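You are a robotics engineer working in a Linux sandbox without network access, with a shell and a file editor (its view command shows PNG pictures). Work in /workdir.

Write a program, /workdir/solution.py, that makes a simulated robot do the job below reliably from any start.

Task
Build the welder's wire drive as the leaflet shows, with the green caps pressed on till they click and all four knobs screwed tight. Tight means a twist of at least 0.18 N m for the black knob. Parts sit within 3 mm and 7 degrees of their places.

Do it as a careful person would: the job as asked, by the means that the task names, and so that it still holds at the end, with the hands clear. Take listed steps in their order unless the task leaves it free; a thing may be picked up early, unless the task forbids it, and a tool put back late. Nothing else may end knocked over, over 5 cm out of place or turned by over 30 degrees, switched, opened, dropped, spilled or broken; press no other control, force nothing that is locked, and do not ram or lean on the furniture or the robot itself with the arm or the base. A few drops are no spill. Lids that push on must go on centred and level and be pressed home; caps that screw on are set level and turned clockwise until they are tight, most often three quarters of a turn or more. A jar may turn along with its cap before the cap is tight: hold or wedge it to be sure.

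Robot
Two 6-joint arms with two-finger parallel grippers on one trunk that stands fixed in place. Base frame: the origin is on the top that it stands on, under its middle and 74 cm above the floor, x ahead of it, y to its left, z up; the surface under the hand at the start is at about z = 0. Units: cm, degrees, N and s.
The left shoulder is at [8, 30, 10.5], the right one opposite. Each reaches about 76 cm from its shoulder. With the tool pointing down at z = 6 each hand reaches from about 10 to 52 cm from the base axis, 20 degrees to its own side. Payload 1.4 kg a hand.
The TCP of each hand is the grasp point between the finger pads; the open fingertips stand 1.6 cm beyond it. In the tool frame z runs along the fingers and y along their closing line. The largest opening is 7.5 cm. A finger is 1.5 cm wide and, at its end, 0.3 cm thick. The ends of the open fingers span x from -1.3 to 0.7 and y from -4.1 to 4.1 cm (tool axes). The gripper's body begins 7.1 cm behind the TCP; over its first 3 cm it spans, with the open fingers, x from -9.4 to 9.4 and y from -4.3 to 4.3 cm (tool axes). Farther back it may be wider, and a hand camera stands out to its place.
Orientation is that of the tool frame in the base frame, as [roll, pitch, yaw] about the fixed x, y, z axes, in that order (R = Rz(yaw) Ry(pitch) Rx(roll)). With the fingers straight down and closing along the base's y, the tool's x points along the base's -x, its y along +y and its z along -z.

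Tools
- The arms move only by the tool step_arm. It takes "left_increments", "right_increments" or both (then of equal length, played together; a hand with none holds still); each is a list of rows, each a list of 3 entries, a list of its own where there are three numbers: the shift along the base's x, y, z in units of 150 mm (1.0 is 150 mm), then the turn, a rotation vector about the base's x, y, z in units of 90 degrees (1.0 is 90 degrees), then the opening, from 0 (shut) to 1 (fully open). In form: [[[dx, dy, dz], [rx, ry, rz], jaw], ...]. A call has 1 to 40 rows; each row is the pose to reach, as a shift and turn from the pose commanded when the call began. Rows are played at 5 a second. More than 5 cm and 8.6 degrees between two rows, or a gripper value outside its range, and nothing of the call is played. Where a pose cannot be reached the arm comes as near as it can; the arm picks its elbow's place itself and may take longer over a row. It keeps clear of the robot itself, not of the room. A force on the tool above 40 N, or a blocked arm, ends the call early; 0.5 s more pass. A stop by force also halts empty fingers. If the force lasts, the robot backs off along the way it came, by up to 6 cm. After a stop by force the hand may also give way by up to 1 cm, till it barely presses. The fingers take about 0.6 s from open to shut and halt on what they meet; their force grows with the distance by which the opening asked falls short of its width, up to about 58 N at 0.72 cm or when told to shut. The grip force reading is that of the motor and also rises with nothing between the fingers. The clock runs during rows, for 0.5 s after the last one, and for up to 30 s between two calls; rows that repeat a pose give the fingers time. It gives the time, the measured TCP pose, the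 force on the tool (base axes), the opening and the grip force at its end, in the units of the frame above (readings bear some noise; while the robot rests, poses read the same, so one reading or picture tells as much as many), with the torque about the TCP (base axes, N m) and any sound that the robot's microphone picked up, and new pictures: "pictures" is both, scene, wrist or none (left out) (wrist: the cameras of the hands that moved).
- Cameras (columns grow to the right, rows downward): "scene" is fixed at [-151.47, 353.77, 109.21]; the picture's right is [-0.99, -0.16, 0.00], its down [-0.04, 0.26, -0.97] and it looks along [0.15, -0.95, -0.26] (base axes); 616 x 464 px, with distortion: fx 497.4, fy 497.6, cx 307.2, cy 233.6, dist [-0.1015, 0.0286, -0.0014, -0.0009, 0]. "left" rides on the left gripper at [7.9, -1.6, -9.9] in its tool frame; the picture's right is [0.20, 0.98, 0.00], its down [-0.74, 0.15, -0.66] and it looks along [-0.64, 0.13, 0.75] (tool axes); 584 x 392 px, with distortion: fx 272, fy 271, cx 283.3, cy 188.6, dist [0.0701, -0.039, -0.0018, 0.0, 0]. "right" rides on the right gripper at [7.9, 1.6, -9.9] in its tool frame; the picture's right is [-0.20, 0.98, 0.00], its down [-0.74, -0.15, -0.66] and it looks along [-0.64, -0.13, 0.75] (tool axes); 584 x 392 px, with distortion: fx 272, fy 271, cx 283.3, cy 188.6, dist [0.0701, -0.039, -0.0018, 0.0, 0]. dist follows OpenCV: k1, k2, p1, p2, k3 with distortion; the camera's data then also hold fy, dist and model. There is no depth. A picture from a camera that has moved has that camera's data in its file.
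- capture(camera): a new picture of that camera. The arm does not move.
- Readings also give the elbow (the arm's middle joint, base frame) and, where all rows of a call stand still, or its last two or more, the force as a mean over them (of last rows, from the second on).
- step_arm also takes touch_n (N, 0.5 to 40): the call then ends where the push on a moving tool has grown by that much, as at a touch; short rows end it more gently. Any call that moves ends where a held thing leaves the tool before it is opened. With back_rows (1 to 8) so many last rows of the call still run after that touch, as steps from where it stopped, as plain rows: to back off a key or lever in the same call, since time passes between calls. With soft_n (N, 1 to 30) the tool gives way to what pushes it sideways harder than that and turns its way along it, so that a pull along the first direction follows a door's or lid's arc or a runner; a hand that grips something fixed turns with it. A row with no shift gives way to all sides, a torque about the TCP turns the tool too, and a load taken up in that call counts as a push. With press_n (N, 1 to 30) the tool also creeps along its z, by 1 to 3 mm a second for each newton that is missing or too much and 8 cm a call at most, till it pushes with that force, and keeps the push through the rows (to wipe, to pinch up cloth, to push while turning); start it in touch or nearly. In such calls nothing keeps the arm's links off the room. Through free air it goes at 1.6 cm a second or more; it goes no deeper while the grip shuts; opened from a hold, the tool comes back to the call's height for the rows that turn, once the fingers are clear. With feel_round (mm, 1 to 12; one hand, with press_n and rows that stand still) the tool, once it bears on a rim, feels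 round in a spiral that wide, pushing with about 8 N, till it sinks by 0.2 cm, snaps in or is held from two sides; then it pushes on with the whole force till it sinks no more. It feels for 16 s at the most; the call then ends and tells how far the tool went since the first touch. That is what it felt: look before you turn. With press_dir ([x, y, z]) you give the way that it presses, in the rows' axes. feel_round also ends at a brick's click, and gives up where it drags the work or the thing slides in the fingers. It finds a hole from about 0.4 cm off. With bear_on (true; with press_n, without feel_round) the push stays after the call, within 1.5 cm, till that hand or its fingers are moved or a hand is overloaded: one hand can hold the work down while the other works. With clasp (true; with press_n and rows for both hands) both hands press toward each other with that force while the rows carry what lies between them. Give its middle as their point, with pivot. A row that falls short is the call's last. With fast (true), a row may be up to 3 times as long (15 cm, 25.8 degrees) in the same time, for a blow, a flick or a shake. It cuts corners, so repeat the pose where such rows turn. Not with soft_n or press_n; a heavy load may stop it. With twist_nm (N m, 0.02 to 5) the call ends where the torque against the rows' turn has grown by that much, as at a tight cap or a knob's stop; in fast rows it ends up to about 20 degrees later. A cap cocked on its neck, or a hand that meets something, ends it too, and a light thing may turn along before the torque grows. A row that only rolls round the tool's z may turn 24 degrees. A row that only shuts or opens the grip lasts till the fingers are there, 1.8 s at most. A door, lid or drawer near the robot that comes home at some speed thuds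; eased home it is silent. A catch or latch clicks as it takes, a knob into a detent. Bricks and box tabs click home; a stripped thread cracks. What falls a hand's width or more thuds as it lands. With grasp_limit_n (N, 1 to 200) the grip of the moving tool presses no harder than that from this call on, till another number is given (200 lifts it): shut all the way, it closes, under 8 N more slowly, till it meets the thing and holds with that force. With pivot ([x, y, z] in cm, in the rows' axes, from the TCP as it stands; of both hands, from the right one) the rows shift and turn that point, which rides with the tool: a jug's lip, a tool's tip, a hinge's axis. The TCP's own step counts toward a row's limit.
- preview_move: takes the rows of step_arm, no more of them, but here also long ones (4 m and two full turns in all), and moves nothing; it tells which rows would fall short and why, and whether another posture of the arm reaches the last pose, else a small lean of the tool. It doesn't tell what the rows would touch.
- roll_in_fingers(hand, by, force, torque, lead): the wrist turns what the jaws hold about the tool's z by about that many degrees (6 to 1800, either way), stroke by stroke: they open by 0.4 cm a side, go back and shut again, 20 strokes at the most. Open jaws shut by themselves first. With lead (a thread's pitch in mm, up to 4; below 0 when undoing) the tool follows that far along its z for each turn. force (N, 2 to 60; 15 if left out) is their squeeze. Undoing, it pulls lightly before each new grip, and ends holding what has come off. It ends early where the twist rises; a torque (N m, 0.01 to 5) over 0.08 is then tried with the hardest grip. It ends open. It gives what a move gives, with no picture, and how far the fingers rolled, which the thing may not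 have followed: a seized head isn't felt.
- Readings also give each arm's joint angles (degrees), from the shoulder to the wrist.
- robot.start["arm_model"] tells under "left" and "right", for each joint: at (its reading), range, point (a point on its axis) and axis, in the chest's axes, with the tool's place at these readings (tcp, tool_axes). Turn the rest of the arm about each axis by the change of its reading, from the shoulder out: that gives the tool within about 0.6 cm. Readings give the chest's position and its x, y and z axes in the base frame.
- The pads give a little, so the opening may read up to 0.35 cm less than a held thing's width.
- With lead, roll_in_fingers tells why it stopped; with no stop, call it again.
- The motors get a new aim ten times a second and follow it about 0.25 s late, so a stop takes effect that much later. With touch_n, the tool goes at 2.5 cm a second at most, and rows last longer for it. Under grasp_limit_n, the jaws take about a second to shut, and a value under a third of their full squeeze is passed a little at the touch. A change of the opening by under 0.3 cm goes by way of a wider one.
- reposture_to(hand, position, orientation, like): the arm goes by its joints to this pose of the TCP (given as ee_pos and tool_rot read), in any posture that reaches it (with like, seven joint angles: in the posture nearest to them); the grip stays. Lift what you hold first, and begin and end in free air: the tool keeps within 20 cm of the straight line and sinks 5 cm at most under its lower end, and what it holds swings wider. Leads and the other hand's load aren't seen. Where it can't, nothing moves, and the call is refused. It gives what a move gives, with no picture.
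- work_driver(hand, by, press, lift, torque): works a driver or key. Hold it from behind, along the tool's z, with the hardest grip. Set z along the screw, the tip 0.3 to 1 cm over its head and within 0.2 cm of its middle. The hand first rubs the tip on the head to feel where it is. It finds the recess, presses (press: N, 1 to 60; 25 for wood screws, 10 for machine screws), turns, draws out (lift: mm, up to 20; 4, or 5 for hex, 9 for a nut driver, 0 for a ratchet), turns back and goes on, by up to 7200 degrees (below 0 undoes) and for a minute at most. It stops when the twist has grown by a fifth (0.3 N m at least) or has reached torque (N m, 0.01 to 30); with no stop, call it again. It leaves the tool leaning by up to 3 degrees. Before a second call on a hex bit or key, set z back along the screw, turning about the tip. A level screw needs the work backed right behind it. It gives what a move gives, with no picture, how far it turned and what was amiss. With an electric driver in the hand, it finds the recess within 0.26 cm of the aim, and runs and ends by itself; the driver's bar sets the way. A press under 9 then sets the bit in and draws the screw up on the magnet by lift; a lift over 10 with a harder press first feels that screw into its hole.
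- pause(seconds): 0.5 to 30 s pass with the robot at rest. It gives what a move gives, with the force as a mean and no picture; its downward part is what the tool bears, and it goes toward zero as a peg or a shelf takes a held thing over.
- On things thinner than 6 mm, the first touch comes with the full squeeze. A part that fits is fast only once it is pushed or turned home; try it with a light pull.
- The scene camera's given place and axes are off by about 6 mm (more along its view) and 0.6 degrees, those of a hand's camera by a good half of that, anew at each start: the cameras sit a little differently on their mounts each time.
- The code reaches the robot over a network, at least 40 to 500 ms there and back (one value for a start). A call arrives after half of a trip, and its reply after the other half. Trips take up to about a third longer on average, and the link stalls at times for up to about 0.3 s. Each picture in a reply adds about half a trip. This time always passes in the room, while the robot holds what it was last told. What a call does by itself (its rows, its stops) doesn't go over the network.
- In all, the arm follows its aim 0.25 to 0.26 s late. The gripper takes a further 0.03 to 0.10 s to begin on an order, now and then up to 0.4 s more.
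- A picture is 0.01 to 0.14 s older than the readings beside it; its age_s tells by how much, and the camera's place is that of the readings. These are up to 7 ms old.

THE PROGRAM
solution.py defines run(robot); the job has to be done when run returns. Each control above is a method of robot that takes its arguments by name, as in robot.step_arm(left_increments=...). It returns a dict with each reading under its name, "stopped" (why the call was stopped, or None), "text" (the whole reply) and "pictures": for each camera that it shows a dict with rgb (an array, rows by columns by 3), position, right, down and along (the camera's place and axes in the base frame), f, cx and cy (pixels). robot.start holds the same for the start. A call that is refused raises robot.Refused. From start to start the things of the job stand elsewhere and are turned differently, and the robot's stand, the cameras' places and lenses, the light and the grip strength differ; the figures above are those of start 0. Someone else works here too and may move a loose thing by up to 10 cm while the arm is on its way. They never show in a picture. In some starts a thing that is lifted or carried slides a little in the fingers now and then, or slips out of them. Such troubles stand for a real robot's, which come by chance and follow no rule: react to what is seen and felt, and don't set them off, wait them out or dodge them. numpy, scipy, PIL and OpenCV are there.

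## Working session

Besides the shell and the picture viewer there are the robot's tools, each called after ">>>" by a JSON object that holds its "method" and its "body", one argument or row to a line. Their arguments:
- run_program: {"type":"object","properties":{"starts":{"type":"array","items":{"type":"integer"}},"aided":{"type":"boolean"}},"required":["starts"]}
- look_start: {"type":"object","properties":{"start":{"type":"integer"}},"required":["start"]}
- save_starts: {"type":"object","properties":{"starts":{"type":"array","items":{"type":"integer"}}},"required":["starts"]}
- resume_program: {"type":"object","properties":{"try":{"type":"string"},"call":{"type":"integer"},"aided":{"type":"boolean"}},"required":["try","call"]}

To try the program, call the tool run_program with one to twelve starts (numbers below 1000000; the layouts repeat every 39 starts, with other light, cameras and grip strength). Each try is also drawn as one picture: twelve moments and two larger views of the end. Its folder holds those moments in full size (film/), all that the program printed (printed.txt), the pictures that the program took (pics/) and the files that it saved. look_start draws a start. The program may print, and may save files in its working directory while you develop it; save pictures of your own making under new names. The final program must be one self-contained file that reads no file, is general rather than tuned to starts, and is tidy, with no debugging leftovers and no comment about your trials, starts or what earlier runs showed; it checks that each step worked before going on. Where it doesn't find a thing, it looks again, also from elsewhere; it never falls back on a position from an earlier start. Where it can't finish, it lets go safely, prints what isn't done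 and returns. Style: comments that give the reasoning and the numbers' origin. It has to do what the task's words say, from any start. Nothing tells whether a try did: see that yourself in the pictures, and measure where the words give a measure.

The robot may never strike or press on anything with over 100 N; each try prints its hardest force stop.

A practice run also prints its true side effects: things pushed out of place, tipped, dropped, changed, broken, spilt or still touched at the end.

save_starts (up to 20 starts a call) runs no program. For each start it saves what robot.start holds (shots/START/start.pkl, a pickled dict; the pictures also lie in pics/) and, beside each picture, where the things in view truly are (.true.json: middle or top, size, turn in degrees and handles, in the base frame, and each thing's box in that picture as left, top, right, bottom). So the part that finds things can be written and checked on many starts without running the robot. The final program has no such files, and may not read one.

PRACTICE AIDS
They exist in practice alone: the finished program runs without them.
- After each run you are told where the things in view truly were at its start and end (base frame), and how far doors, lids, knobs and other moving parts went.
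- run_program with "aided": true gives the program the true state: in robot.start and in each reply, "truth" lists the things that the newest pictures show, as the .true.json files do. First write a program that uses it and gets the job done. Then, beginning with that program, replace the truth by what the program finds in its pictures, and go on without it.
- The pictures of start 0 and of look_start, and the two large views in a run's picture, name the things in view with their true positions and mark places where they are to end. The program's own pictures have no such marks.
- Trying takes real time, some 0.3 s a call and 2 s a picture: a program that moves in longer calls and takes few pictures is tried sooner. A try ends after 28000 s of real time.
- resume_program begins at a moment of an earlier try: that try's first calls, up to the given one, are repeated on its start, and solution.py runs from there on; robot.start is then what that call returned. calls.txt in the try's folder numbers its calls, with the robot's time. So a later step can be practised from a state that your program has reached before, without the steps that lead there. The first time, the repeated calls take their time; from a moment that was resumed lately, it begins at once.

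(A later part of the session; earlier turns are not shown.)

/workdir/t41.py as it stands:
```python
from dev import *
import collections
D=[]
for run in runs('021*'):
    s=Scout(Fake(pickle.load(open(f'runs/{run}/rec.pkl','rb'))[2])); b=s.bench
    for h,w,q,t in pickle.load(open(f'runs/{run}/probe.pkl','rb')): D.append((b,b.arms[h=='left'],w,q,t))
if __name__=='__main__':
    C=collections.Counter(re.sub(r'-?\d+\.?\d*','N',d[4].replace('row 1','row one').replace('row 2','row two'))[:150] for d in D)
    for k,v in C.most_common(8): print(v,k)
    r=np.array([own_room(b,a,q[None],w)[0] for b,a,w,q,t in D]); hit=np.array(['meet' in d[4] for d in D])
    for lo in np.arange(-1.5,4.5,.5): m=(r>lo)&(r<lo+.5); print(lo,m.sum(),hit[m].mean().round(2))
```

```bash
cd /workdir && cat src/b_shape.py src/c_models.py src/d_view.py
```

```text
# ----------------------------------------------------------------------------
# Shapes: unions of convex solids. One model serves for seeing and for keeping clear.
# ----------------------------------------------------------------------------
def box(xs, ys, zs):
    return np.array(list(itertools.product(xs, ys, zs)), float)


def circle(radius, z, count=24):
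    """A closed level outline round the z axis; the radius may vary from corner to corner."""
    turn = np.linspace(0, 2 * np.pi, count + 1)
    radius = np.resize(radius, count + 1)
    return np.stack([radius * np.cos(turn), radius * np.sin(turn), np.full(count + 1, z)], 1)


def lathed(profile, at=(0, 0, 0), axis=Z):
    """The corners of a round solid, from (radius, height) pairs."""
    count = 24 if max(radius for radius, _ in profile) > 0.6 else 14
    rings = np.vstack([circle(radius, z, count)[:-1] for radius, z in profile])
    return apply(pose(swing(Z, axis), at), rings)


def rod(radius, start, end, at=(0, 0, 0), axis=Z):
    return lathed([(radius, start), (radius, end)], at, axis)


class Shape:
    """Convex solids, and lines drawn on their faces, with points sampled along all edges."""

    def __init__(self, solids, lines=(), step=0.2):
        self.solids = solids
        edges, planes = [], []
        for corners in solids:
            hull = ConvexHull(corners)
            normals = hull.equations[:, :3]
            planes.append(np.unique(hull.equations.round(4), axis=0))
            for face, opposite in np.argwhere(hull.neighbors > np.arange(len(normals))[:, None]):
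                one, other = normals[face], normals[hull.neighbors[face, opposite]]
                if one @ other < 0.9999:
                    edges.append((*corners[np.delete(hull.simplices[face], opposite)], one, other))
        edges += [(a, b, normal, normal) for line, normal in lines for a, b in zip(line, line[1:])]
        self.planes = np.vstack(planes)
        self.firsts = np.cumsum([0] + [len(p) for p in planes[:-1]])
        start, end, one, other = np.array(edges).transpose(1, 0, 2)
        length = np.linalg.norm(end - start, axis=1)
        counts = np.maximum(np.round(length / step), 1).astype(int)
        edge = np.repeat(np.arange(len(edges)), counts)
        along = np.concatenate([(np.arange(n) + 0.5) / n for n in counts])
        points = start[edge] + along[:, None] * (end - start)[edge]
        # An edge does not show where it is buried, or where another solid carries a face on flush.
        out, across = unit(one + other)[edge], unit(one - other)[edge]
        buried, covered, left, right = (self.distance(points + 0.02 * way) < -0.005
                                        for way in (0, out, across, -across))
        shown = ~buried & (covered | ~(left | right))
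        self.points, edge = points[shown], edge[shown]
        self.strokes = ((end - start) / counts[:, None])[edge]
        self.sides = np.stack([one[edge], other[edge]])
        # The facets of a round solid meet at under 30 degrees and show only in its outline.
        bend = np.sum(one * other, axis=1)[edge]
        self.sharp = (bend < 0.86) | (bend > 0.9999)
        self.corners = np.vstack(solids)
        self.middle = (self.corners.min(0) + self.corners.max(0)) / 2
        self.radius = np.linalg.norm(self.corners - self.middle, axis=1).max()

    def distance(self, points):
        """How far outside the points are at least; below 0 inside."""
        heights = points @ self.planes[:, :3].T + self.planes[:, 3]
        return np.maximum.reduceat(heights, self.firsts, axis=1).min(1)

    def hides(self, points, eye, grown=-0.03):
        """Whether the line from each point to the eye passes through the shape."""
        way = unit(points - eye)
        near = np.linalg.norm(np.cross(way, self.middle - eye), axis=1) < self.radius + 2 * abs(grown)
        start = points[near] @ self.planes[:, :3].T + self.planes[:, 3] - grown
        drop = start - (self.planes @ [*eye, 1] - grown) + 1e-12
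        cut = start / drop
        enters = np.maximum.reduceat(np.where(drop > 0, cut, 0), self.firsts, axis=1)
        leaves = np.minimum.reduceat(np.where(drop < 0, cut, 1), self.firsts, axis=1)
        near[near] = (np.maximum(enters, 0) < np.minimum(leaves, 1)).any(1)
        return near

    def edges_from(self, eye):
        """The sample points that show as edges from there, with their strokes."""
        facing = np.sum(self.sides * (eye - self.points), axis=2) > 0
        chosen = np.flatnonzero((facing[0] != facing[1]) | (self.sharp & facing[0]))
        chosen = chosen[~self.hides(self.points[chosen], eye)]
        return self.points[chosen], self.strokes[chosen]


# ----------------------------------------------------------------------------
# The gripper, measured from its outline in the hand cameras. The left one mirrors the right.
# ----------------------------------------------------------------------------
BLADE = np.vstack([box((-0.43, 0.63), (0, 0.26), [1.4]), box((-1.53, 0.62), (0, 0.48), [0.24]),
                   box((-2.46, 0.6), (0, 0.71), [-1.15])])
HEEL = np.vstack([BLADE[-4:], (-6.34, 0.35, -4.74), (-4.6, 2.2, -5.5), (-5.1, 1, -6.5)])
FINGERS = {
    1: [BLADE, np.vstack([HEEL, (0.61, 2.51, -5.5), (0.62, 0.43, -6.23), box((-5.1, 0.62), [2.49], [-6.23])]),
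        box((-8, -2.8), (0, 2.5), (-7.8, -6.8))],
    -1: [BLADE, np.vstack([HEEL, (0.58, 2.33, -5), (0.36, 0.43, -6.93), box((-5.1, 0.36), [2.52], [-6.93])]),
         box((-1.79, 0.64), (-3.53, 1), (-7.3, -6.46))]}
RAIL = box((-8, 0.23), (-3.61, 3.61), (-9.7, -7.22))
TIP = 1.55  # the fingers touch things a little beyond their outline
COARSE = 19


@functools.lru_cache(maxsize=None)
def gripper(width, mirror):
    """The fingers at an opening, with their rail. Black on black, they show only in outline."""
    solids = [(solid + width / 2 * Y) * [1, side, 1] for side in FINGERS for solid in FINGERS[side]]
    shape = Shape([solid * [1, mirror, 1] for solid in solids + [RAIL]], step=0.3)
    shape.sharp[:] = False
    return shape


@functools.lru_cache(maxsize=None)
def hand_balls(width, mirror=0):
    """The whole hand as balls (x, y, z, radius): fine ones on the blades, then COARSE ones behind. Found by touching the table."""
    finger = []
    for z in TIP - 0.14, 1.0, 0.55, 0, -0.7, -1.6, -2.8, -4.2, -5.8:
        radius = np.interp(z, (-5.5, -1.15, 1.4), (1.25, 0.36, 0.15))
        back = np.interp(z, (-4.74, -1.15, TIP), (-6.34, -2.46, -0.75))
        finger += [(x, width / 2 + radius, z, radius) for x in np.linspace(back + 1.4 * radius, 0.65 - radius, 4)]
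    heels = [(-8.6, side * (width / 2 + 1), -6.15, 1.25) for side in (1, -1)]
    rail = [(x, y, -8.3, 1.6) for x in (-7.9, -5.6, -3.2, -0.9) for y in (-2.9, 0, 2.9)]
    motor = [(-4.4, 0, z, 3.1) for z in (-12, -16)]
    camera = [(8.2, 1.7 * mirror, -10.5, 1.7), (5, mirror, -12, 1.6), (1.5, 0, -12.5, 1.6)]
    return np.vstack([finger, np.array(finger) * [1, -1, 1, 1], heels, rail, motor, camera])


# ----------------------------------------------------------------------------
# The drive's body, measured in pictures. Its frame: the middle of the plate's top, x to the back.
# ----------------------------------------------------------------------------
PLATE_HEIGHT = 6.2
DRIVE_POST, PIVOT_POST, PINION_POST = np.array([(-2.44, 3.6, 0), (3.96, 8.21, 0), (-4.96, 0, 0)])
TENSIONER_FRAME, OUTER_FRAME, MIDDLE_FRAME = np.array([(4.68, 3.6, 0), (-0.54, 8, 0), (-0.54, 0, 0)])
ARM_HEADING = -123.0
SHOULDER, POST_TOP, PINION_POST_TOP = 2.55, 3.64, 2.21
THREAD_START, THREAD_END = 3.08, 2.36  # a knob slips down to the first height and is tight at the second


def ledge(half_length, inner, height):
    """A bar along x at y = inner, whose top slopes inward as a lead-in."""
    return np.vstack([box((-half_length, half_length), [inner], (0, height - 0.16)),
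                      box((-half_length, half_length), [inner + 0.27], (0, height))])


def frame(at, half_x, half_y, height):
    bars = [ledge(half_x, half_y - 0.27, height), ledge(half_y, half_x - 0.27, height)]
    return [apply(pose(rot(Z, 90 * n), at), bars[n % 2]) for n in range(4)]


def body_solids():
    side = frame(OUTER_FRAME, 0.95, 1.35, 0.72) + frame(TENSIONER_FRAME, 1.67, 1.16, 0.46)
    for post in DRIVE_POST, PIVOT_POST:
        side += [rod(0.485, 0, SHOULDER, post), rod(0.37, SHOULDER, POST_TOP, post)]
    for turn in 0, 180:
        stop = pose(rot(Z, ARM_HEADING), PIVOT_POST) @ pose(rot(Z, turn), 2.2 * X)
        side.append(apply(stop, ledge(0.4, 0.9, 0.52)))
    middle = [box((-7.96, 7.94), (-10.45, 10.45), (-0.81, -0.1)), rod(0.485, 0, PINION_POST_TOP, PINION_POST)]
    return middle + frame(MIDDLE_FRAME, 0.95, 1.05, 0.72) + side + [solid * [1, -1, 1] for solid in side]


BODY = Shape(body_solids(), step=0.4)
HOUSING = Shape([box((-6.4, 6.4), (-7.8, 7.8), (-PLATE_HEIGHT, -0.8)), rod(2.22, 6, 11.3, -3.47 * Z, X)], step=2)
BULK = Shape(BODY.solids[:1] + HOUSING.solids, step=2)


# ----------------------------------------------------------------------------
# The parts, measured likewise. Each stands upright on the origin, as it will sit on the body.
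# ----------------------------------------------------------------------------
def bore(radius, top):
    return [(circle(radius, top), Z), (circle(radius, 0), -Z)]


def toothed(count, radius):
    root = radius - 0.31
    tooth = np.vstack([box([root - 0.04], (-0.18, 0.18), (0, 1.2)), box([radius], (-0.1, 0.1), (0, 1.2))])
    return [rod(root, 0, 1.2)] + [tooth @ rot(Z, 360 * n / count) for n in range(count)]


def nose(start, end, axis):
    return lathed([(0.28, start), (0.28, end - 0.4), (0.1, end)], 1.82 * Z, axis)


LOBES = (1.41, 1.32, 1.28, 1.32)  # a knob's radius, six times round
SHAPES = {
    "gear": Shape(toothed(24, 2.54), bore(0.55, 1.2)),
    "pinion": Shape(toothed(20, 2.13) + [rod(1.09, 1.2, 2.37)], bore(0.56, 2.37)),
    "arm": Shape([rod(1.09, 0, 2.39), np.vstack([box([0.5], (-0.8, 0.8), (0, 1.15)), rod(0.8, 0, 1.15, 5.5 * X)]),
                  lathed([(0.4, 1.15), (0.4, 3.18), (0.31, 3.3)], 5.5 * X)], bore(0.57, 2.39)),
    "tensioner": Shape([box((-1.29, 1.29), (-0.78, 0.78), (0, 1.9)), rod(0.22, -2.54, -1.29, 0.72 * Z, X),
                        rod(0.48, 1.29, 2.4, 1.29 * Z, X), rod(0.74, 2.4, 3.12, 1.29 * Z, X)]),
    "yellow": Shape([box((-0.98, 0.98), (-0.59, 0.59), (0.03, 2.68)), rod(0.3, -1.58, -0.98, 1.82 * Z, X), nose(0.98, 2.42, X)]),
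    "orange": Shape([box((-0.67, 0.67), (-0.59, 0.59), (0, 2.69)), nose(0.67, 1.48, X), nose(0.67, 1.48, -X)]),
    "steel": Shape([rod(1.84, 0.06, 0.48), rod(1.55, 0.1, 1.1), rod(1.84, 0.77, 1.18)], bore(0.56, 1.18)),
    "roller": Shape([rod(1.5, 0.05, 1.17)], bore(0.46, 1.17)),
    "cap": Shape([lathed([(0.8, 0.03), (0.8, 1.19), (0.4, 1.3)])], bore(0.4, 0)[1:]),
    "knob": Shape([rod(0.87, 0, 0.5), np.vstack([circle(radius, z)[:-1] for radius, z in (
        (1.21, 0.5), (LOBES, 0.68), (LOBES, 1.55), (1.21, 1.8))])], bore(0.41, 1.8) + bore(0.56, 1.8))}
SHAPES["knob"].sharp &= abs(SHAPES["knob"].sides[..., 2]).max(0) > 0.99  # black lobes show only in outline

ROUND = ("gear", "pinion", "steel", "roller", "cap", "knob")
# The sides that can face up when a part lies loose; the first is as it is built in.
UPS = {"gear": [Z], "steel": [Z], "roller": [Z], "pinion": [Z, -Z], "cap": [Z, Y, -Z], "knob": [Z, Y, -Z],
       "orange": [Z, Y, -Z], "yellow": [Z, Y, -Y, -Z], "tensioner": [Z, Y, -Y, -Z], "arm": [Z, Y, -Y, -Z]}
# Where fingers may pinch: (point between them, closing line, width, that point's x on the pad and depth from the tip, cost).
# The heights keep the tips off the floor and above the frames. Pinches along x serve to right a lying part.
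PINCHES = {
    **{kind: [(z * Z, Y, width, (0, 0.35), cost) for z, cost in ((0.65, 0), (0.9, 0.4))]
       for kind, width in (("gear", 4.9), ("steel", 3.7), ("roller", 3.0))},
    "pinion": [(0.65 * Z, Y, 4.1, (0, 0.35), 0.1), (1.9 * Z, Y, 2.2, (0, 0.4), 0)],
    "cap": [(0.8 * Z, Y, 1.6, (0, 0.45), 0), (0.9 * Z, Y, 1.6, (0, 0.35), 0.4), (0.5 * Z, Y, 1.6, (0, 0.3), 0.8)],
    "knob": [(1.1 * Z, Y, 2.8, (0, 0.6), 0), (1.1 * Z, Y, 2.8, (0, 0.35), 0.3)],
    "arm": [(1.9 * Z, rot(Z, turn) @ Y, 2.2, (0, 0.45), 0.3) for turn in (-60, -30, 30, 60, 90)] + [(1.5 * Z, Y, 2.2, (0, 0.7), 0)],
    **{kind: [(z * Z, Y, width, (0, 0.6), 0), (end, X, length, (-0.35, 0.42), 1.5), (end, X, length, (0.3, 0.28), 2.5)]
       for kind, z, width, end, length in (("tensioner", 1.5, 1.6, (0.33, 0, 0.85), 5.7), ("yellow", 1.9, 1.2, (0.48, 0, 1.86), 4.0),
                                           ("orange", 1.9, 1.2, (0, 0, 1.86), 3.0))}}


@functools.lru_cache(maxsize=None)
def rests(kind):
    """The part's poses at rest on the plane z = 0: on that face of its hull which brings its mass lowest."""
    shape = SHAPES[kind]
    mass = np.average([(s.min(0) + s.max(0)) / 2 for s in shape.solids], 0, [ConvexHull(s).volume for s in shape.solids])
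    faces, poses = ConvexHull(shape.corners).equations, []
    for up in UPS[kind]:
        face = max(faces[faces[:, :3] @ up < -0.97], key=lambda face: face @ [*mass, 1])
        R = swing(up if kind in ROUND else -face[:3], Z)
        poses.append(pose(R, -R @ shape.middle * [1, 1, 0] - (shape.corners @ R[2]).min() * Z))
    return np.array(poses)


def spins(step, span=360):
    return np.array([pose(rot(Z, turn)) for turn in np.arange(0, span, step)])


def likenesses(kind):
    """The turns about its upright axis that leave a part as it was."""
    return spins(15 if kind in ROUND else 180 if kind == "orange" else 360)


def nearest(kind, goal, T):
    """Of all poses in which such a part is at the goal, that nearest to T."""
    if kind in ROUND:
        return pose(swing(T[:3, 2], goal[:3, 2]) @ T[:3, :3], goal[:3, 3])
    return min(goal @ likenesses(kind), key=lambda like: gap(like, T)[1])


# ----------------------------------------------------------------------------
# Pictures, and fitting a shape's edges to them.
# ----------------------------------------------------------------------------
def moved(T, change, about):
    """T after a small move: a turn (last three numbers) about a point, then a shift."""
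    return shifted(turned(T, rot(change[3:]), about), change[:3])


def spread_of(shift, turn, arm=(0, 0, 0)):
    """Columns of one-sigma moves: shifts, and turns about a point that lies `arm` behind the thing."""
    spread = np.eye(6)
    spread[:3, 3:] = np.radians(np.cross(np.eye(3), arm).T)
    return spread * np.r_[np.broadcast_to(shift, 3), np.broadcast_to(turn, 3)]


# Colours as log(red / green) and log(blue / green), measured in pictures. Shade hardly changes these ratios.
COLOURS = np.array([(-0.2, -0.1), (0.25, -0.42), (-0.03, 0.03), (-0.79, -0.52), (-0.34, 0.55), (1.1, -0.15),
                    (0.15, -1.0), (0.56, -0.73), (0.17, -0.73)], np.float32)
MAT, WOOD, GREY, GREEN, BLUE, RED, YELLOW, ORANGE, BRASS, HIDDEN = range(10)


def disc(radius):
    return cv2.getStructuringElement(cv2.MORPH_ELLIPSE, (2 * int(radius) + 1,) * 2)


def grown(mask, radius):
    return cv2.dilate(mask.astype(np.uint8), disc(radius)) > 0


def opened(mask, radius):
    """The mask without all that is thinner than a disc."""
    return grown(~grown(~mask, radius), radius)


def painted(size, polygons):
    """A mask of that width and height with the hulls of these sets of pixels filled."""
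    mask = np.zeros(tuple(size)[::-1], np.uint8)
    for pixels in polygons:
        cv2.fillConvexPoly(mask, cv2.convexHull(np.round(pixels * 16).astype(np.int32)), 1, shift=4)
    return mask > 0


def patches(mask):
    """The number of each cell's connected patch, and that patch's area."""
    _, numbers, stats, _ = cv2.connectedComponentsWithStats(mask.astype(np.uint8), connectivity=4)
    return numbers, stats[numbers, cv2.CC_STAT_AREA] * mask


class Match:
    """A fitted pose, its information matrix, and how much of the edge length was found."""

    def __init__(self, T, information=None, support=0.0, length=0.0):
        self.T, self.information, self.support, self.length = T, information, support, length


class View:
    """A picture with the pose of its camera."""

    def __init__(self, picture, camera):
        self.camera = camera
        self.focal = np.array([picture["f"], picture["fy"]])
        self.centre = np.array([picture["cx"], picture["cy"]])
        self.lens = picture["dist"]
        self.rgb = cv2.GaussianBlur(np.asarray(picture["rgb"], np.float32), (0, 0), 0.6)
        self.size = np.array(self.rgb.shape[1::-1])
        self.slopes = [cv2.Scharr(self.rgb, -1, *order, scale=1 / 32) for order in ((1, 0), (0, 1))]
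        self.grain = float(np.median(np.linalg.norm(self.slopes[0][::4, ::4], axis=2)))

    @property
    def eye(self):
        return self.camera[:3, 3]

    def seen_from(self, camera):
        view = copy.copy(self)
        view.camera = camera
        return view

    def ratios(self):
        logs = np.log(self.rgb + 4)  # the offset keeps the grain of black things from looking like colour
        return logs[..., ::2] - logs[..., 1:2]

    def colours(self, hidden):
        """The nearest colour of each pixel, or HIDDEN where that mask is set."""
        nearest = np.argmax(self.ratios @ COLOURS.T - np.sum(COLOURS ** 2, 1) / 2, 2)
        return np.where(hidden, HIDDEN, nearest).astype(np.uint8)

    def silhouette(self, shape, T):
        return painted(self.size, [self.project(apply(T, solid)) for solid in shape.solids])

    def sample(self, image, points, outside):
        pixels = np.round(self.project(points)).astype(int)
        inside = np.clip(pixels, 0, self.size - 1)
        return np.where((inside == pixels).all(-1), image[inside[..., 1], inside[..., 0]], outside)

    def scale(self, point):
        """Pixels to a cm at that point."""
        return self.focal[0] / max((point - self.eye) @ self.camera[:3, 2], 1.0)

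    def across(self, one, other):
        """How far apart two points are across the line of sight, which a picture tells to a millimetre."""
        return norm(np.cross(one - other, unit(other - self.eye)))

    def at_height(self, pixel, z):
        ray = self.rays(pixel)
        return self.eye + ray * (z - self.eye[2]) / min(ray[2], -0.01)

    def distort(self, flat):
        k1, k2, p1, p2, k3 = self.lens
        x, y = flat[..., 0], flat[..., 1]
        r2 = np.minimum(x * x + y * y, 2.0)  # beyond the picture's corners the series folds back
        scale = 1 + r2 * (k1 + r2 * (k2 + r2 * k3))
        return np.stack([x * scale + 2 * p1 * x * y + p2 * (r2 + 2 * x * x),
                         y * scale + 2 * p2 * x * y + p1 * (r2 + 2 * y * y)], -1)

    def project(self, points):
        local = (points - self.eye) @ self.camera[:3, :3]
        flat = np.clip(local[..., :2] / np.maximum(local[..., 2:], 1e-3), -5, 5)
        return self.distort(flat) * self.focal + self.centre

    def rays(self, pixels):
        flat = seen = (np.asarray(pixels, float) - self.centre) / self.focal
        for _ in range(4):
            flat = flat + seen - self.distort(flat)
        return unit(np.concatenate([flat, np.ones_like(flat[..., :1])], -1)) @ self.camera[:3, :3].T

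    def shows(self, points, blockers=(), border=3):
        """Which points lie in the picture and behind none of the (shape, pose, margin) blockers."""
        pixels = self.project(points)
        shown = ((pixels > border) & (pixels < self.size - 1 - border)).all(1)
        for shape, T, margin in blockers:
            back = inv(T)
            shown[shown] = ~shape.hides(apply(back, points[shown]), apply(back, self.eye), margin)
        return shown

    def outline(self, shape, T, blockers):
        """The visible edge samples: their points, pixels, normals and lengths in pixels."""
        points, strokes = shape.edges_from(apply(inv(T), self.eye))
        points, strokes = apply(T, points), strokes @ T[:3, :3].T
        shown = self.shows(points, blockers)
        pixels = self.project(points[shown])
        along = self.project(points[shown] + strokes[shown]) - pixels
        return points[shown], pixels, unit(along)[:, ::-1] * [1, -1], np.linalg.norm(along, axis=1)

    def crossings(self, pixels, normals, reach):
        """Offsets and strengths (0 to 1) of the clearest edges that cross each search line."""
        offsets = np.arange(-reach - 0.5, reach + 0.6, 0.5)
        grid = (pixels[:, None] + normals[:, None] * offsets[:, None]).astype(np.float32)
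        dx, dy = (cv2.remap(slope, grid, None, cv2.INTER_CUBIC) for slope in self.slopes)
        nx, ny = normals.T.astype(np.float32)[:, :, None, None]
        across = np.linalg.norm(dx * nx + dy * ny, axis=2)
        along = np.linalg.norm(dx * ny - dy * nx, axis=2)[:, 1:-1]
        before, here, after = across[:, :-2], across[:, 1:-1], across[:, 2:]
        # An edge counts by how far it stands out of the grain and of the shading at that brightness.
        bright = cv2.remap(self.rgb, grid, None, cv2.INTER_LINEAR).mean(2)[:, 1:-1]
        clear = np.maximum(here - along - self.grain, 0) * ((here > before) & (here >= after))
        strength = clear / (clear + 1.5 + self.grain + 0.05 * bright)
        exact = offsets[1:-1] + 0.25 * (after - before) / np.maximum(2 * here - before - after, 1e-6)
        best = np.argsort(-strength, axis=1)[:, :min(2 + int(reach / 3), 7)]
        return np.take_along_axis(exact, best, 1), np.take_along_axis(strength, best, 1)

    def fit(self, shape, T, spread, blockers=()):
        """Lay a shape's edges on the picture's, from the guess T with the doubts `spread`.

        The first round searches the whole range of doubt from many random starts; later rounds
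        only polish. Each sample is drawn softly to the edges near it, so gaps and clutter do no harm.
        """
        about = apply(T, shape.middle)
        count = spread.shape[1]
        state = np.zeros(count)
        for first in (True, False, False):
            change = spread @ state
            points, pixels, normals, lengths = self.outline(shape, moved(T, change, about), blockers)
            if len(points) < 8:
                return Match(T)
            push = np.stack([np.sum((self.project(points + 0.01 * axis) - pixels) * normals, 1) * 100
                             for axis in (X, Y, Z)], 1)
            effect = np.hstack([push, np.radians(np.cross(points - about - change[:3], push))])
            lever = effect @ spread
            reach = np.clip(2.5 * np.median(np.linalg.norm(lever, axis=1)) + 2, 3, 30) if first else 3
            offsets, strengths = self.crossings(pixels, normals, reach)
            weights = lengths / 5  # errors along an edge are alike over about five pixels

            def pull(steps, blur):
                misses = (offsets - (steps @ lever.T)[..., None]).astype(np.float32)
                return strengths * np.exp(-np.minimum(0.5 * (misses / np.float32(blur)) ** 2, 30))

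            def merit(steps, blur):
                return np.log(0.15 + pull(steps, blur).max(2)) @ weights - 0.5 * np.sum((state + steps) ** 2, 1)

            steps, blur = np.zeros((1, count)), max(reach / 7, 1.0)
            if reach > 3:
                steps = np.vstack([steps, np.random.default_rng(0).normal(size=(int(30 * reach), count))])
                steps = steps[np.argsort(-merit(steps, blur))[:int(reach)]]
            for blur in np.geomspace(blur, 0.7, 9 if first else 4):
                shares = pull(steps, blur)
                shares *= (weights / (0.15 + shares.sum(2)))[..., None] / blur ** 2
                stiffness = (lever.T * shares.sum(2)[:, None]) @ lever + np.eye(count)
                force = np.sum(shares * offsets, 2) @ lever - state
                steps = np.linalg.solve(stiffness, force[..., None])[..., 0]
            best = np.argmax(merit(steps, 0.8))
            state = state + steps[best]
        found = pull(steps[best][None], 1.0)[0].max(1)
        return Match(moved(T, spread @ state, about), (effect.T * shares[best].sum(1)) @ effect,
                     float(found @ lengths / lengths.sum()), float(lengths.sum()))
```

```bash
cd /workdir && cat src/x_dev.py src/x_full.py mk.sh dev.py ed.py see.py t21.py
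```

```text
import pickle, time, os, traceback
NAME={'white drive gear':'gear','brass pinion':'pinion','grooved steel roller':'steel','black pressure roller':'roller','green axle cap':'cap','black knob':'knob','blue pressure arm':'arm','red tensioner':'tensioner','yellow wire guide':'yellow','orange middle guide':'orange'}
np.set_printoptions(precision=2,suppress=True,linewidth=200)
cv2.setNumThreads(1)
class Spy:
    """records calls, pictures and truth"""
    def __init__(s,robot):
        s.r=robot; s.start=robot.start; s.Refused=robot.Refused; s.f=open('rec.pkl','wb'); s.txt=open('log.txt','w',buffering=1); s.n=0; s.last=robot.start; s.truth=robot.start.get('truth'); s.npic=0
        pickle.dump(('start',{},robot.start),s.f)
    def __getattr__(s,name):
        def call(**kw):
            o=getattr(s.r,name)(**kw); s.n+=1; s.truth=o.get('truth') or s.truth
            for t in o.get('truth') or []:
                if t['name']=='wire drive body': s.by=t['centre'][1]
            if name!='capture': s.last=o
            else: s.npic+=1
            c=dict(o); c['pictures']={h:{**p,'rgb':cv2.imencode('.png',p['rgb'],[cv2.IMWRITE_PNG_COMPRESSION,1])[1]} for h,p in (o.get('pictures') or {}).items()}
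            pickle.dump((name,kw,c),s.f); s.f.flush()
            extra=[l for l in o['text'].split('\n') if not l.startswith(('left_','right_','head pan','time','chest','left joints','right joints','stops so far','stopped in row'))]
            if name!='capture' and (extra or o['stopped']): log('   >>',o['stopped'],'|',' | '.join(extra))
            return o
        return call
    def pace(s):
        s.t0=s.__dict__.get('t0',time.time())
        if s.last['time']-s.r.start['time']>LIMIT or open('log.txt').read().count('TROUBLE')>TROUBLES: raise RuntimeError('dev limit')
    def note(s,tag,data): pickle.dump(('note',tag,data),s.f)
def log(*a): print(f"{SPY.n} {SPY.last['time']:.0f}s c{time.process_time():.0f}",*a,file=SPY.txt)
def spy(robot):
    global SPY
    SPY=Spy(robot); old=Bench.notice
    def notice(self,arm,view,*a,**k):
        r=old(self,arm,view,*a,**k)
        SPY.note('notice',dict(n=SPY.n,h=arm.name,camera=view.camera,mount=arm.mount,w=arm.width,body=self.body,stands=[x.calibration.stand for x in self.arms],loose=[(p.kind,p.T,p.distance,p.score) for p in self.loose],built=[(p.kind,p.T) for p in self.built]))
        return r
    Bench.notice=notice
    return SPY
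def save_map(bench,name='map.png'):
    f=bench.floor; im=np.zeros((*f.bare.shape,3),'uint8'); im[f.bare]=(70,110,70); im[f.board>0]=(80,140,180); im[f.blocked>0]=(90,90,90); im[f.tall>0]=(60,60,140); im[f.beyond>0]=(30,30,60); im[f.leaflet>0]=(160,60,160)
    for sh,T in bench.things(): im[cells_round(apply(T,sh.corners))]=(255,255,255)
    cv2.imwrite(name,im[70:][::-1,::-1])
def true_error(s,part):
    """true minus believed middle in body frame"""
    tr=SPY.truth or []
    c=[t for t in tr if NAME.get(t['name'])==part.kind]
    if not c or 'by' not in SPY.__dict__: return ''
    m=apply(pose(None,(31.75,SPY.by,6.2))@inv(s.bench.body),part.middle); t=min(c,key=lambda t:norm(t['centre']-m))
    return f"TRUE {t['centre']-m} tilt {t['tilt']} yaw {t['yaw']}" if norm(t['centre']-m)<4 else ''
def save_state(s):
    b=s.bench; parts=b.loose+b.built; SPY.pace()
    d=dict(body=b.body,floor=b.floor.__dict__,parts=[p.__dict__ for p in parts],nloose=len(b.loose),seats=[(parts.index(x.part) if x.part else None,x.done,x.T) for x in s.seats],used=[a.name for a in s.arms],by=SPY.__dict__.get('by'),mishaps=b.mishaps,n=SPY.n,clicks=s.link.clicks,
           arms=[dict(mount=a.mount,state=a.calibration.state,sightings=a.calibration.sightings,aim=a.aim,opening=a.opening) for a in b.arms],start={k:v for k,v in SPY.first.items()})
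    d['start']['pictures']={h:d['start']['pictures'][h] for h in ('left','right')}
    import gzip; pickle.dump(d,gzip.open(f"state_{SPY.last['time']:.1f}.pkl",'wb',1)); log('STATE',SPY.last['time'])
def restore(s,d):
    b=s.bench; b.body=d['body']; b.floor.__dict__.update(d['floor']); parts=[Part('gear',None) for p in d['parts']]; b.mishaps=d['mishaps']; s.link.clicks=d.get('clicks',0)
    for p,x in zip(parts,d['parts']): p.__dict__.update(x)
    b.loose,b.built=parts[:d['nloose']],parts[d['nloose']:]
    for x,(n,done,T) in zip(s.seats,d['seats']): x.part,x.done,x.T=None if n is None else parts[n],done,T
    for a,x in zip(b.arms,d['arms']): a.mount,a.aim,a.opening=x['mount'],x['aim'],x['opening']; a.calibration.sightings=x['sightings']; a.calibration.adopt(x['state'])
    s.arms=[a for n in d['used'] for a in b.arms if a.name==n]
def make(robot,cls):
    """a new job, or one restored from the saved state that fits the resumed moment"""
    import glob,gzip
    r=spy(robot); SPY.first=robot.start
    if robot.start['time']<1: return cls(r)
    now=robot.start; F=glob.glob(f"../*_{os.getcwd().split('_')[-1]}/state_*.pkl"); d=pickle.load(gzip.open(min(F,key=lambda f:(round(abs(float(f.split('_')[-1][:-4])+.05-now['time']),1),-os.path.getmtime(f))))); r.start=SPY.first=d['start']; s=cls(r); s.link.reply=now; SPY.note('first',d['start'])
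    if d['by'] is not None: SPY.by=d['by']
    restore(s,d); return s
LIMIT,TROUBLES=2900,14
def run(robot):
    s=make(robot,Job)
    try: s.build(); print('ALL DONE')
    except Exception as e: log(traceback.format_exc()); print('EXC',e)
    save_map(s.bench); log('END',sum(x.done for x in s.seats)); s.withdraw()
#!/bin/sh
cd /workdir; (printf "import os\nos.environ['OMP_NUM_THREADS']=os.environ['OPENBLAS_NUM_THREADS']='1'\n"; cat src/[a-w]_*.py src/x_dev.py "$@") > solution.py
import os
os.environ['OMP_NUM_THREADS']=os.environ['OPENBLAS_NUM_THREADS']='1'
import glob,pickle,time,sys
for _f in sorted(glob.glob('/workdir/src/[a-w]_*.py')): exec(compile(open(_f).read(),_f,'exec'))
from mont import mont
np.set_printoptions(precision=2,suppress=True,linewidth=170)
def campose(p): return pose(Rotation.from_matrix(np.array([p['right'],p['down'],p['along']]).T).as_matrix(),p['position'])
def load(n): return pickle.load(open(f'/workdir/runs/{n}/log.pkl','rb'))
def draw(view,rgb,items,scale=2,box=None,gamma=1.0):
    im=(255*(rgb[:,:,::-1]/255.)**gamma).astype('uint8')
    x0,y0,x1,y1=[int(v) for v in box] if box is not None else (0,0,584,392)
    im=np.pad(im,((300,300),(300,300),(0,0)))[y0+300:y1+300,x0+300:x1+300]
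    im=cv2.resize(im,None,fx=scale,fy=scale,interpolation=cv2.INTER_CUBIC)
    for shape,T,bl,col in items:
        for p in view.outline(shape,T,bl)[1]:
            cv2.circle(im,tuple(np.round(((p-[x0,y0]+.5)*scale-.5)*4).astype(int).tolist()),3 if scale>1.5 else 1,col,-1,cv2.LINE_AA,2)
    return np.ascontiguousarray(im[::-1,::-1])
def tune(make,P,free,obs,iters=6,prior=0.15,verbose=True):
    """obs: groups sharing one pose error: dict(views=[(view,T0,arg,blockers)], about, spread, state)"""
    from scipy.spatial import cKDTree
    P0=dict(P); n=len(free)
    for it in range(iters):
        cache={}
        def shapes(arg):
            if arg not in cache:
                S=make(P,arg); D=[]
                key=lambda S:np.hstack([S.points,0.3*S.sides.sum(0)])
                for k in free:
                    S2=make({**P,k:P[k]+0.002},arg); d,i=cKDTree(key(S2)).query(key(S)); dd=S2.points[i]-S.points
                    t=unit(S.strokes); dd-=t*np.sum(dd*t,1,keepdims=True); dd[np.linalg.norm(dd,axis=1)>0.01]=0; D.append(dd/0.002)
                cache[arg]=S,np.array(D).reshape(n,-1,3) if n else np.zeros((0,len(S.points),3)),cKDTree(S.points)
            return cache[arg]
        H=np.eye(n)/prior**2; g=np.array([(P0[k]-P[k]) for k in free])/prior**2; back=[]; sup=[]
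        blur=max(0.7,o_blur*0.7**it)
        for o in obs:
            m=o['spread'].shape[1]; A=np.zeros((n+m,n+m)); b=np.zeros(n+m); A[n:,n:]=np.eye(m); b[n:]=-o['state']; ch=o['spread']@o['state']
            for v,T0,arg,bl in o['views']:
                S,D,tree=shapes(arg); T=moved(T0,ch,o['about']); pts,px,nr,ln=v.outline(S,T,bl)
                if len(pts)<5: continue
                idx=tree.query(apply(inv(T),pts))[1]
                push=np.stack([np.sum((v.project(pts+.01*a)-px)*nr,1)*100 for a in (X,Y,Z)],1)
                J=np.hstack([np.einsum('kni,ni->nk',D[:,idx],push@T[:3,:3]),np.hstack([push,np.radians(np.cross(pts-o['about']-ch[:3],push))])@o['spread']])
                off,st=v.crossings(px,nr,3*blur+1); sh=st*np.exp(-.5*np.minimum((off/blur)**2,60)); sup.append(sh.max(1)@ln/ln.sum())
                sh*=(ln/5/(0.15+sh.sum(1)))[:,None]/blur**2
                A+=(J.T*sh.sum(1))@J; b+=(sh*off).sum(1)@J
            K=np.linalg.inv(A[n:,n:]); H+=A[:n,:n]-A[:n,n:]@K@A[n:,:n]; g+=b[:n]-A[:n,n:]@K@b[n:]; back.append((K,A[n:,:n],b[n:]))
        d=np.linalg.solve(H,g)
        for k,x in zip(free,d): P[k]+=x
        for o,(K,B,b) in zip(obs,back): o['state']=o['state']+K@(b-B@d)
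    if verbose: print('support',np.mean(sup).round(3),' '.join(f'{k}={P[k]:.3f}({s:.2f})' for k,s in zip(free,np.sqrt(np.diag(np.linalg.inv(H))))))
    return P
o_blur=1.5
MIR={'left':-1,'right':1}
def mount_of(shots,h):
    R=[]
    for s in [s for s in shots if s['h']==h][:6]:
        v=View(s['pic'],inv(s['T'])@campose(s['pic'])); G=gripper(round(s['w'],2),MIR[h]); M=v.fit(G,np.eye(4),spread_of(.3,.2,G.middle-v.eye)); R.append((M.support,inv(M.T)@v.camera))
    return max(R,key=lambda r:r[0])[1],R
def fing(s,v,mount,g=.08): return (gripper(round(s['w'],1),MIR[s['h']]),v.camera@inv(mount),g)
NAME={'white drive gear':'gear','brass pinion':'pinion','grooved steel roller':'steel','black pressure roller':'roller','green axle cap':'cap','black knob':'knob','blue pressure arm':'arm','red tensioner':'tensioner','yellow wire guide':'yellow','orange middle guide':'orange'}
def rec(run):
    f=open(f'/workdir/runs/{run}/rec.pkl','rb'); calls=[]; notes=[]
    while True:
        try: r=pickle.load(f)
        except Exception: break
        (notes if r[0]=='note' else calls).append(r)
    return calls,notes
def pic_of(call):
    p=dict(next(iter(call[2]['pictures'].values())))
    if p['rgb'].ndim<3: p['rgb']=cv2.imdecode(p['rgb'],1)
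    return p
class Fake:
    def __init__(s,start): s.start=start
def true_body(calls):
    n=[t for c in calls for t in c[2].get('truth') or []]
    return pose(None,(31.75,([t['centre'][1] for t in n if t['name']=='wire drive body']+[5])[0],6.2))
def runs(*pats): return [os.path.basename(p) for pat in pats for p in sorted(glob.glob(f'/workdir/runs/{pat}'),key=lambda p:(p.split('start')[0],int(p.split('start')[1])))]
def crop(v,pic,point,cm,items=(),size=200,text=None):
    c=v.project(point); R=max(int(cm*v.scale(point)),8); c=np.clip(np.round(c),R-290,np.array([584,392])+290-R)
    im=cv2.resize(draw(v,pic['rgb'],items,size/2/R,(*(c-R),*(c+R)),.75),(size,size))
    if text:
        for i,t in enumerate(text.split('\n')): cv2.putText(im,t,(2,12+13*i),0,.42,(0,0,0),3); cv2.putText(im,t,(2,12+13*i),0,.42,(0,255,255),1)
    return im
def job_at(run,n,calls=None):
    """the job as saved last before call n, with that call's readings"""
    import gzip
    calls=calls or rec(run)[0]; t=[c[2]['time'] for c in calls[:n+1] if c[0]!='capture'][-1]
    F=sorted(glob.glob(f'/workdir/runs/{run}/state_*.pkl'),key=lambda f:float(f.split('_')[-1][:-4])); F=[f for f in F if float(f.split('_')[-1][:-4])<=t+.05] or F[:1]
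    d=pickle.load(gzip.open(F[-1])); s=Job(Fake(d['start'])); src=open('/workdir/src/x_dev.py').read(); exec(src[src.index('def restore'):src.index('def make')],globals()); restore(s,d)
    s.link.reply=[c[2] for c in calls[:n+1] if c[0]!='capture'][-1]; return s
def log(*a): pass
def sub(f,a,b):
    f='/workdir/src/'+f; s=open(f).read(); assert s.count(a)==1,(f,a,s.count(a)); open(f,'w').write(s.replace(a,b))
def cut(f,a,b,new):
    f='/workdir/src/'+f; s=open(f).read(); assert s.count(a)==1,(f,a,s.count(a)); i=s.index(a); j=s.index(b,i+1) if b else len(s); open(f,'w').write(s[:i]+new+s[j:])
"""see.py run n1 n2 ... : pictures (nearest at/after call n) with overlays; z suffix zooms on the fingertips"""
from dev import *
run=sys.argv[1]; calls,notes=rec(run); ims=[]; zoom=False
for a in sys.argv[2:]:
    if a=='z': zoom=True; continue
    ns=range(int(a.split('-')[0]),int(a.split('-')[-1])+1) if '-' in a else [next(i for i in range(int(a),len(calls)) if calls[i][0]=='capture')]
    for n in ns:
        if n>=len(calls) or calls[n][0]!='capture': continue
        p=pic_of(calls[n]); N={t:d for _,t,d in notes if isinstance(d,dict) and d.get('n')==n}; items=[]; cam=np.eye(4)
        if 'sight' in N:
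            d=N['sight']; cam=d['camera']; B=[(SHAPES[k],T,-.03) for k,T in d['built']]+[(gripper(round(d['w'],1),MIR[d['h']]),cam@inv(d['mount']),0)]
            if d['held'] is not None: items.append((SHAPES[d['seat'][0]],d['held'],B[-1:],(255,0,255))); B.append((SHAPES[d['seat'][0]],d['held'],0))
            else: items.append((SHAPES[d['seat'][0]],d['seat'][1],B,(0,255,255)))
            items.append((BODY,d['body'],B,(0,255,0)))
        elif 'notice' in N:
            d=N['notice']; cam=d['camera']; items=[(SHAPES[x[0]],x[1],[],(255,0,255)) for x in d['loose']]+[(SHAPES[x[0]],x[1],[],(0,255,255)) for x in d['built']]
        elif 'hold' in N:
            d=N['hold']; cam=d['mount']; items=[(SHAPES[d['kind']],d['T'],[(gripper(round(d['w'],1),MIR[d['h']]),np.eye(4),0)],(255,0,255))]
        if os.environ.get('RAW'): items=[]
        im=draw(View(p,cam),p['rgb'],items,2 if zoom else 1,(170,50,400,270) if zoom else None,.8); cv2.putText(im,str(n),(3,16),0,.6,(0,255,255),2); ims.append(im)
if os.path.exists('pics/m.png'): os.remove('pics/m.png')
mont(ims,'pics/m.png',min(4 if zoom else 3,len(ims)),1,False)
from dev import *
from multiprocessing import Pool
cv2.setNumThreads(1)
def survey(run):
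    calls,notes=rec(run); s=Scout(Fake(calls[0][2])); b=s.bench
    for _,tag,d in notes:
        if tag!='notice': continue
        if d['built']: break
        s.link.reply=[c[2] for c in calls[:d['n']+1] if c[0]!='capture'][-1]; b.body=d['body']
        for a,st in zip(b.arms,d['stands']): a.calibration.stand=st; a.aim=a.joints
        a=[a for a in b.arms if a.name==d['h']][0]; a.mount=d['mount']; p=pic_of(calls[d['n']]); v=View(p,d['camera']); b.notice(a,v)
    return s
def one(run):
    s=survey(run); b=s.bench; out=[run+str(s.missing())]; arms=[a for a in b.arms if norm(a.base-b.body[:3,3])<62]
    for a in b.arms: a.aim=PARK
    for seat in leaflet():
        G=seat.pose(b.body); t0=time.process_time()
        P=[p for p in b.loose if p.kind==seat.kind]
        if P:
            p=min(P,key=lambda p:norm(p.middle-G[:3,3])); line=f'{seat.kind:9s} {p.middle} r{p.rest}'; worst=0
            for hop in range(4):
                r=Route(b,arms,p,G,seat.entry+LIFT); worst=max(worst,r.cost)
                if r.cost==np.inf: line+=f' NONE {r.costs[0].min():.1f} {r.costs[1].min():.1f}'; break
                line+=f' | {r.arm.name[0]} c{r.cost:.1f} lean{angle((p.T@r.hold)[:3,2],-Z):.0f} pitch{angle(r.hold[:3,2],-Z):.0f} w{r.width}'
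                if r.stop is None: break
                p.T=r.stop; line+=f' ->{p.middle.round()[:2]}r{p.rest}'
            b.loose.remove(p)
            if worst>11: out.append(line+f' {time.process_time()-t0:.1f}s')
        seat.part=Part(seat.kind,G); b.built.append(seat.part)
        if seat.kind=='knob':
            try: a,T=stroke(b,arms,seat.part,KNOB_OPENING); out[0]+=f' {a.name[0]}{len(T)*8}/{angle(T[0][:3,2],-Z):.0f}'
            except Trouble: out[0]+=' NOSTROKE'
    return '\n'.join(out)
if __name__=='__main__': print('\n'.join(Pool(2).map(one,runs(*sys.argv[1:]),1)))
```

```bash
cd /workdir && cat t42.py; cat src/x_prev.py; python t42.py 2>&1 | tail -30
```

```text
from t41 import *
D=[d for d in D if 'row 1' not in d[4] and ('meet' in d[4] or 'every row' in d[4])]
hit=np.array(['meet' in d[4] for d in D]); N=len(D); print(N,hit.mean())
W=np.array([d[2] for d in D]); M=np.array([d[1].mirror for d in D])
Th=np.array([d[1].model.forward(d[3]) for d in D])
# obstacle frames, each with its origin on the base axis at z=0 in the model posture; 3 = mast
F=np.array([[pose(None,a.model.base),a.model.frames(q)[0]@pose(rot(Z,a.model.at[0]),a.model.base),a.model.frames(q)[1]@pose(rot(Z,a.model.at[0])@rot(Y,a.model.at[1]),a.model.points[1]),np.eye(4)] for b,a,w,q,t in D])
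a=D[0][1]; print(a.model.points-a.model.base,a.model.at)
r0=np.array([own_room(b,a,q[None],w)[0] for b,a,w,q,t in D])
def report(r):
    print(' '.join(f'{lo}:{hit[(r>lo)&(r<=lo+.5)].mean():.2f}({((r>lo)&(r<=lo+.5)).sum()})' for lo in np.arange(-1.5,4,.5)))
report(r0)
if __name__=='__main__':
  # hand balls: x,y,z,r, kind(0 fixed sym,1 finger,2 camera mirror)
  H=np.array([(0,.2,1.3,.4,1),(-.6,.45,-1.5,.9,1),(-.3,1,-4.2,1,1),(-4,1,-4.2,1,1),(-.3,1.5,-5.8,1.1,1),(-4,1.4,-5.8,1.25,1),(-8.3,1.1,-6.5,1.25,1),(-7.9,2.9,-8.3,1.6,0),(-4.4,2.9,-8.3,1.6,0),(-.9,2.9,-8.3,1.6,0),(-4.4,0,-12,3.1,0),(-4.4,0,-16,3.1,0),(8.2,1.7,-10.5,1.7,2),(8.2,0,-10.5,1.2,2),(8.2,3.4,-10.5,1.2,2),(5,1,-12,1.6,2),(1.5,0,-12.5,1.6,2),(-4.4,0,-21,3.5,0)],float)
  O=np.array([(0,0,2,5.3,0),(-3.5,5.2,0,4.8,0),(-1,5.2,0,4.8,0),(2,0,10.5,4.5,1),(2,2,10.5,3.5,1),(0,2,6,3.5,1),(0,1.5,4,3,2),(0,0,9,3.3,2),(0,0,14,3.2,2),(0,0,19,3.2,2),(0,0,0,4.8,3),(-1.5,0,7,3.7,3),(-1.5,0,12,3.7,3),(-1.5,0,17,3.7,3),(-1.5,0,22,3.7,3),(-1.5,0,28,3.7,3)],float)
  H0,O0=H.copy(),O.copy(); P=np.vstack([H[:,:4],O[:,:4]]); P0=P.copy(); nh=len(H); m1=m2=0
  for it in range(500):
    h,o=P[:nh],P[nh:]; S=np.array([1,-1])
    sy=np.where(H[:,4]==2,M[:,None,None]+0*S[:,None],S[:,None]*np.ones((N,1,1)))  # N,2,nh
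    hp=np.stack(np.broadcast_arrays(h[:,0],sy*(h[:,1]+(H[:,4]==1)*W[:,None,None]/2),h[:,2]),-1).reshape(N,-1,3); hw=apply(Th,hp)
    op=(o[None,:,:3]*np.array([[1,1,1],[1,-1,1]])[:,None]).reshape(-1,3); fo=np.tile(O[:,4].astype(int),2); ow=np.einsum('njab,jb->nja',F[:,fo,:3,:3],op)+F[...,:3,3][:,fo]
    d=np.array([cdist(x,y) for x,y in zip(hw,ow)])-np.tile(h[:,3],2)[:,None]-np.tile(o[:,3],2); k=d.reshape(N,-1).argmin(1); i,j=np.unravel_index(k,d.shape[1:]); n=np.arange(N); r=d[n,i,j]
    sc=max(.6*.99**it,.15); p=1/(1+np.exp(np.clip(r/sc,-30,30))); g=(hit-p)/sc/(1+(np.abs(r)/2)**2)
    u=unit(hw[n,i]-ow[n,j]); G=(P-P0)*1.0
    gh=np.einsum('nab,na->nb',Th[:,:3,:3],u); gh[:,1]*=sy.reshape(N,-1)[n,i]; np.add.at(G,i%nh,np.c_[gh,-np.ones(N)]*g[:,None])
    go=-np.einsum('nab,na->nb',F[n,fo[j],:3,:3],u); go[:,1]*=np.where(j<len(O),1,-1); np.add.at(G,nh+j%len(O),np.c_[go,-np.ones(N)]*g[:,None])
    G[:nh]+=6*(P-P0)[:nh]; G[:nh,3]+=30*(P-P0)[:nh,3]
    m1=.9*m1+.1*G; m2=.99*m2+.01*G*G; P-=.03*(1-it/520)*m1/np.sqrt(m2+1e-6)
    if it%100==99: print(it,((r<0)!=hit).mean().round(3))
  report(r)
  for k in range(len(P)): print(P0[k],P[k],np.r_[H[:,4],O[:,4]][k],(((i%nh==k)|(nh+j%len(O)==k))&(abs(r)<.7)).sum())
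  for k in np.flatnonzero(hit&(r>.7))[:12]: print(D[k][3].round(),W[k],r[k].round(1),D[k][4][60:200])
def run(robot):
    s=make(robot,Job); seed=int(os.getcwd().split('start')[-1]); arm=s.bench.arms[seed%2]; rng=np.random.default_rng(seed); out=[]
    for a in s.bench.arms: a.follow([a.aim-20*np.eye(6)[1],PARK],3.5)
    arm.follow([np.array([0,0,80,70,90,0.])]); S=arm.model.forward(arm.aim)
    for w in (0.5,3.5,6.4):
        arm.grip(w); arm.play([arm.aim]*3); k=0
        while k<260:
            h=rng.uniform(-120,120); R=rot(Z,h); T=pose(R@rot(Y,rng.uniform(-40,40))@rot(X,rng.normal(0,15))@DOWN@rot(Z,rng.uniform(-115,115)),arm.model.base+R@(rng.uniform(7,20),0,rng.uniform(1,3) if k%2 else rng.uniform(1,16)))
            if k>225: T[:2,3]=rng.uniform(2,14),rng.uniform(-14,8)*arm.mirror
            q=arm.model.inverse(T)
            if arm.model.margin(q)<3 or not -1.5<own_room(s.bench,arm,q[None],w)[0]<4.5: continue
            rows=[[((U[:3,3]-S[:3,3])/15).tolist(),(rotvec(U[:3,:3]@S[:3,:3].T)/90).tolist(),w/7.5] for U in arm.model.forward(np.array([np.r_[q[0],0,100,70,90,q[5]],q]))]
            try: t=SPY.r.preview_move(**{arm.name+'_increments':rows})['text']
            except Exception as e: t='EXC '+str(e)
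            out.append((arm.name,w,q,t)); k+=1
    pickle.dump(out,open('probe.pkl','wb'))
[  8.2   1.7 -10.5   1.7] [  8.41   1.65 -11.31   1.59] 2.0 146
[  8.2   0.  -10.5   1.2] [  8.02   1.09 -10.58   1.  ] 2.0 21
[  8.2   3.4 -10.5   1.2] [  7.97   2.8  -10.78   0.99] 2.0 67
[  5.    1.  -12.    1.6] [  5.17   1.12 -11.77   1.5 ] 2.0 16
[  1.5   0.  -12.5   1.6] [  1.26   0.4  -12.35   1.48] 2.0 5
[ -4.4   0.  -21.    3.5] [ -4.45  -0.16 -21.23   3.68] 0.0 4
[0.  0.  2.  5.3] [-0.54  0.    2.15  4.73] 0.0 2
[-3.5  5.2  0.   4.8] [-3.4   4.36  0.38  4.55] 0.0 5
[-1.   5.2  0.   4.8] [0.04 7.01 3.08 4.3 ] 0.0 212
[ 2.   0.  10.5  4.5] [ 2.26  0.   10.39  4.28] 1.0 183
[ 2.   2.  10.5  3.5] [ 1.65  1.9  10.68  3.07] 1.0 30
[0.  2.  6.  3.5] [-0.1   1.87  6.    3.33] 1.0 1
[0.  1.5 4.  3. ] [0.96 0.   3.55 3.79] 2.0 96
[0.  0.  9.  3.3] [-0.4  -0.46  9.9   4.05] 2.0 35
[ 0.   0.  14.   3.2] [-0.   0.  14.   3.2] 2.0 0
[ 0.   0.  19.   3.2] [ 0.   0.  19.   3.2] 2.0 0
[0.  0.  0.  4.8] [-0.4   1.02  1.7   5.57] 3.0 38
[-1.5  0.   7.   3.7] [-1.23 -0.    8.13  3.96] 3.0 30
[-1.5  0.  12.   3.7] [-2.95 -0.82 11.89  2.95] 3.0 7
[-1.5  0.  17.   3.7] [-3.47 -1.39 16.19  3.32] 3.0 8
[-1.5  0.  22.   3.7] [-1.68 -0.   22.99  3.14] 3.0 8
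[-1.5  0.  28.   3.7] [-2.04 -0.   28.15  2.68] 3.0 3
[ 77. -17. 144.  49.  84.  91.] 3.5 1.4  the robot's body; short by 11.9 cm and 5.0 degrees; another posture of the arm reaches the last pose)
[ 88. -27. 153.  36.  76.  57.] 6.4 1.2  the robot's body; short by 15.7 cm and 15.0 degrees; another posture of the arm reaches the last pose)
[ 99. -37. 122.  70.  86.  -0.] 0.5 3.7 t the robot's body; short by 10.1 cm and 16.0 degrees; another posture of the arm reaches the last pose)
[ 92.   8. 122.  84.  89. -85.] 0.5 0.9 t the robot's body; short by 13.3 cm and 238.0 degrees; another posture of the arm reaches the last pose)
[81. 26. 87. 69. 72. 65.] 3.5 1.2 t the robot's body; short by 9.3 cm and 19.0 degrees; another posture of the arm reaches the last pose)
[ 97. -12. 136.  58.  74.   1.] 0.5 0.9  the robot's body; short by 13.3 cm and 19.0 degrees; another posture of the arm reaches the last pose)
[ 84. -41. 137.  70. 111. 104.] 6.4 3.2  the robot's body; short by 14.2 cm and 17.0 degrees; another posture of the arm reaches the last pose)
[ 80. -27. 153.  40. 111. 111.] 6.4 0.9  the robot's body; short by 8.7 cm and 9.0 degrees; another posture of the arm reaches the last pose)
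```

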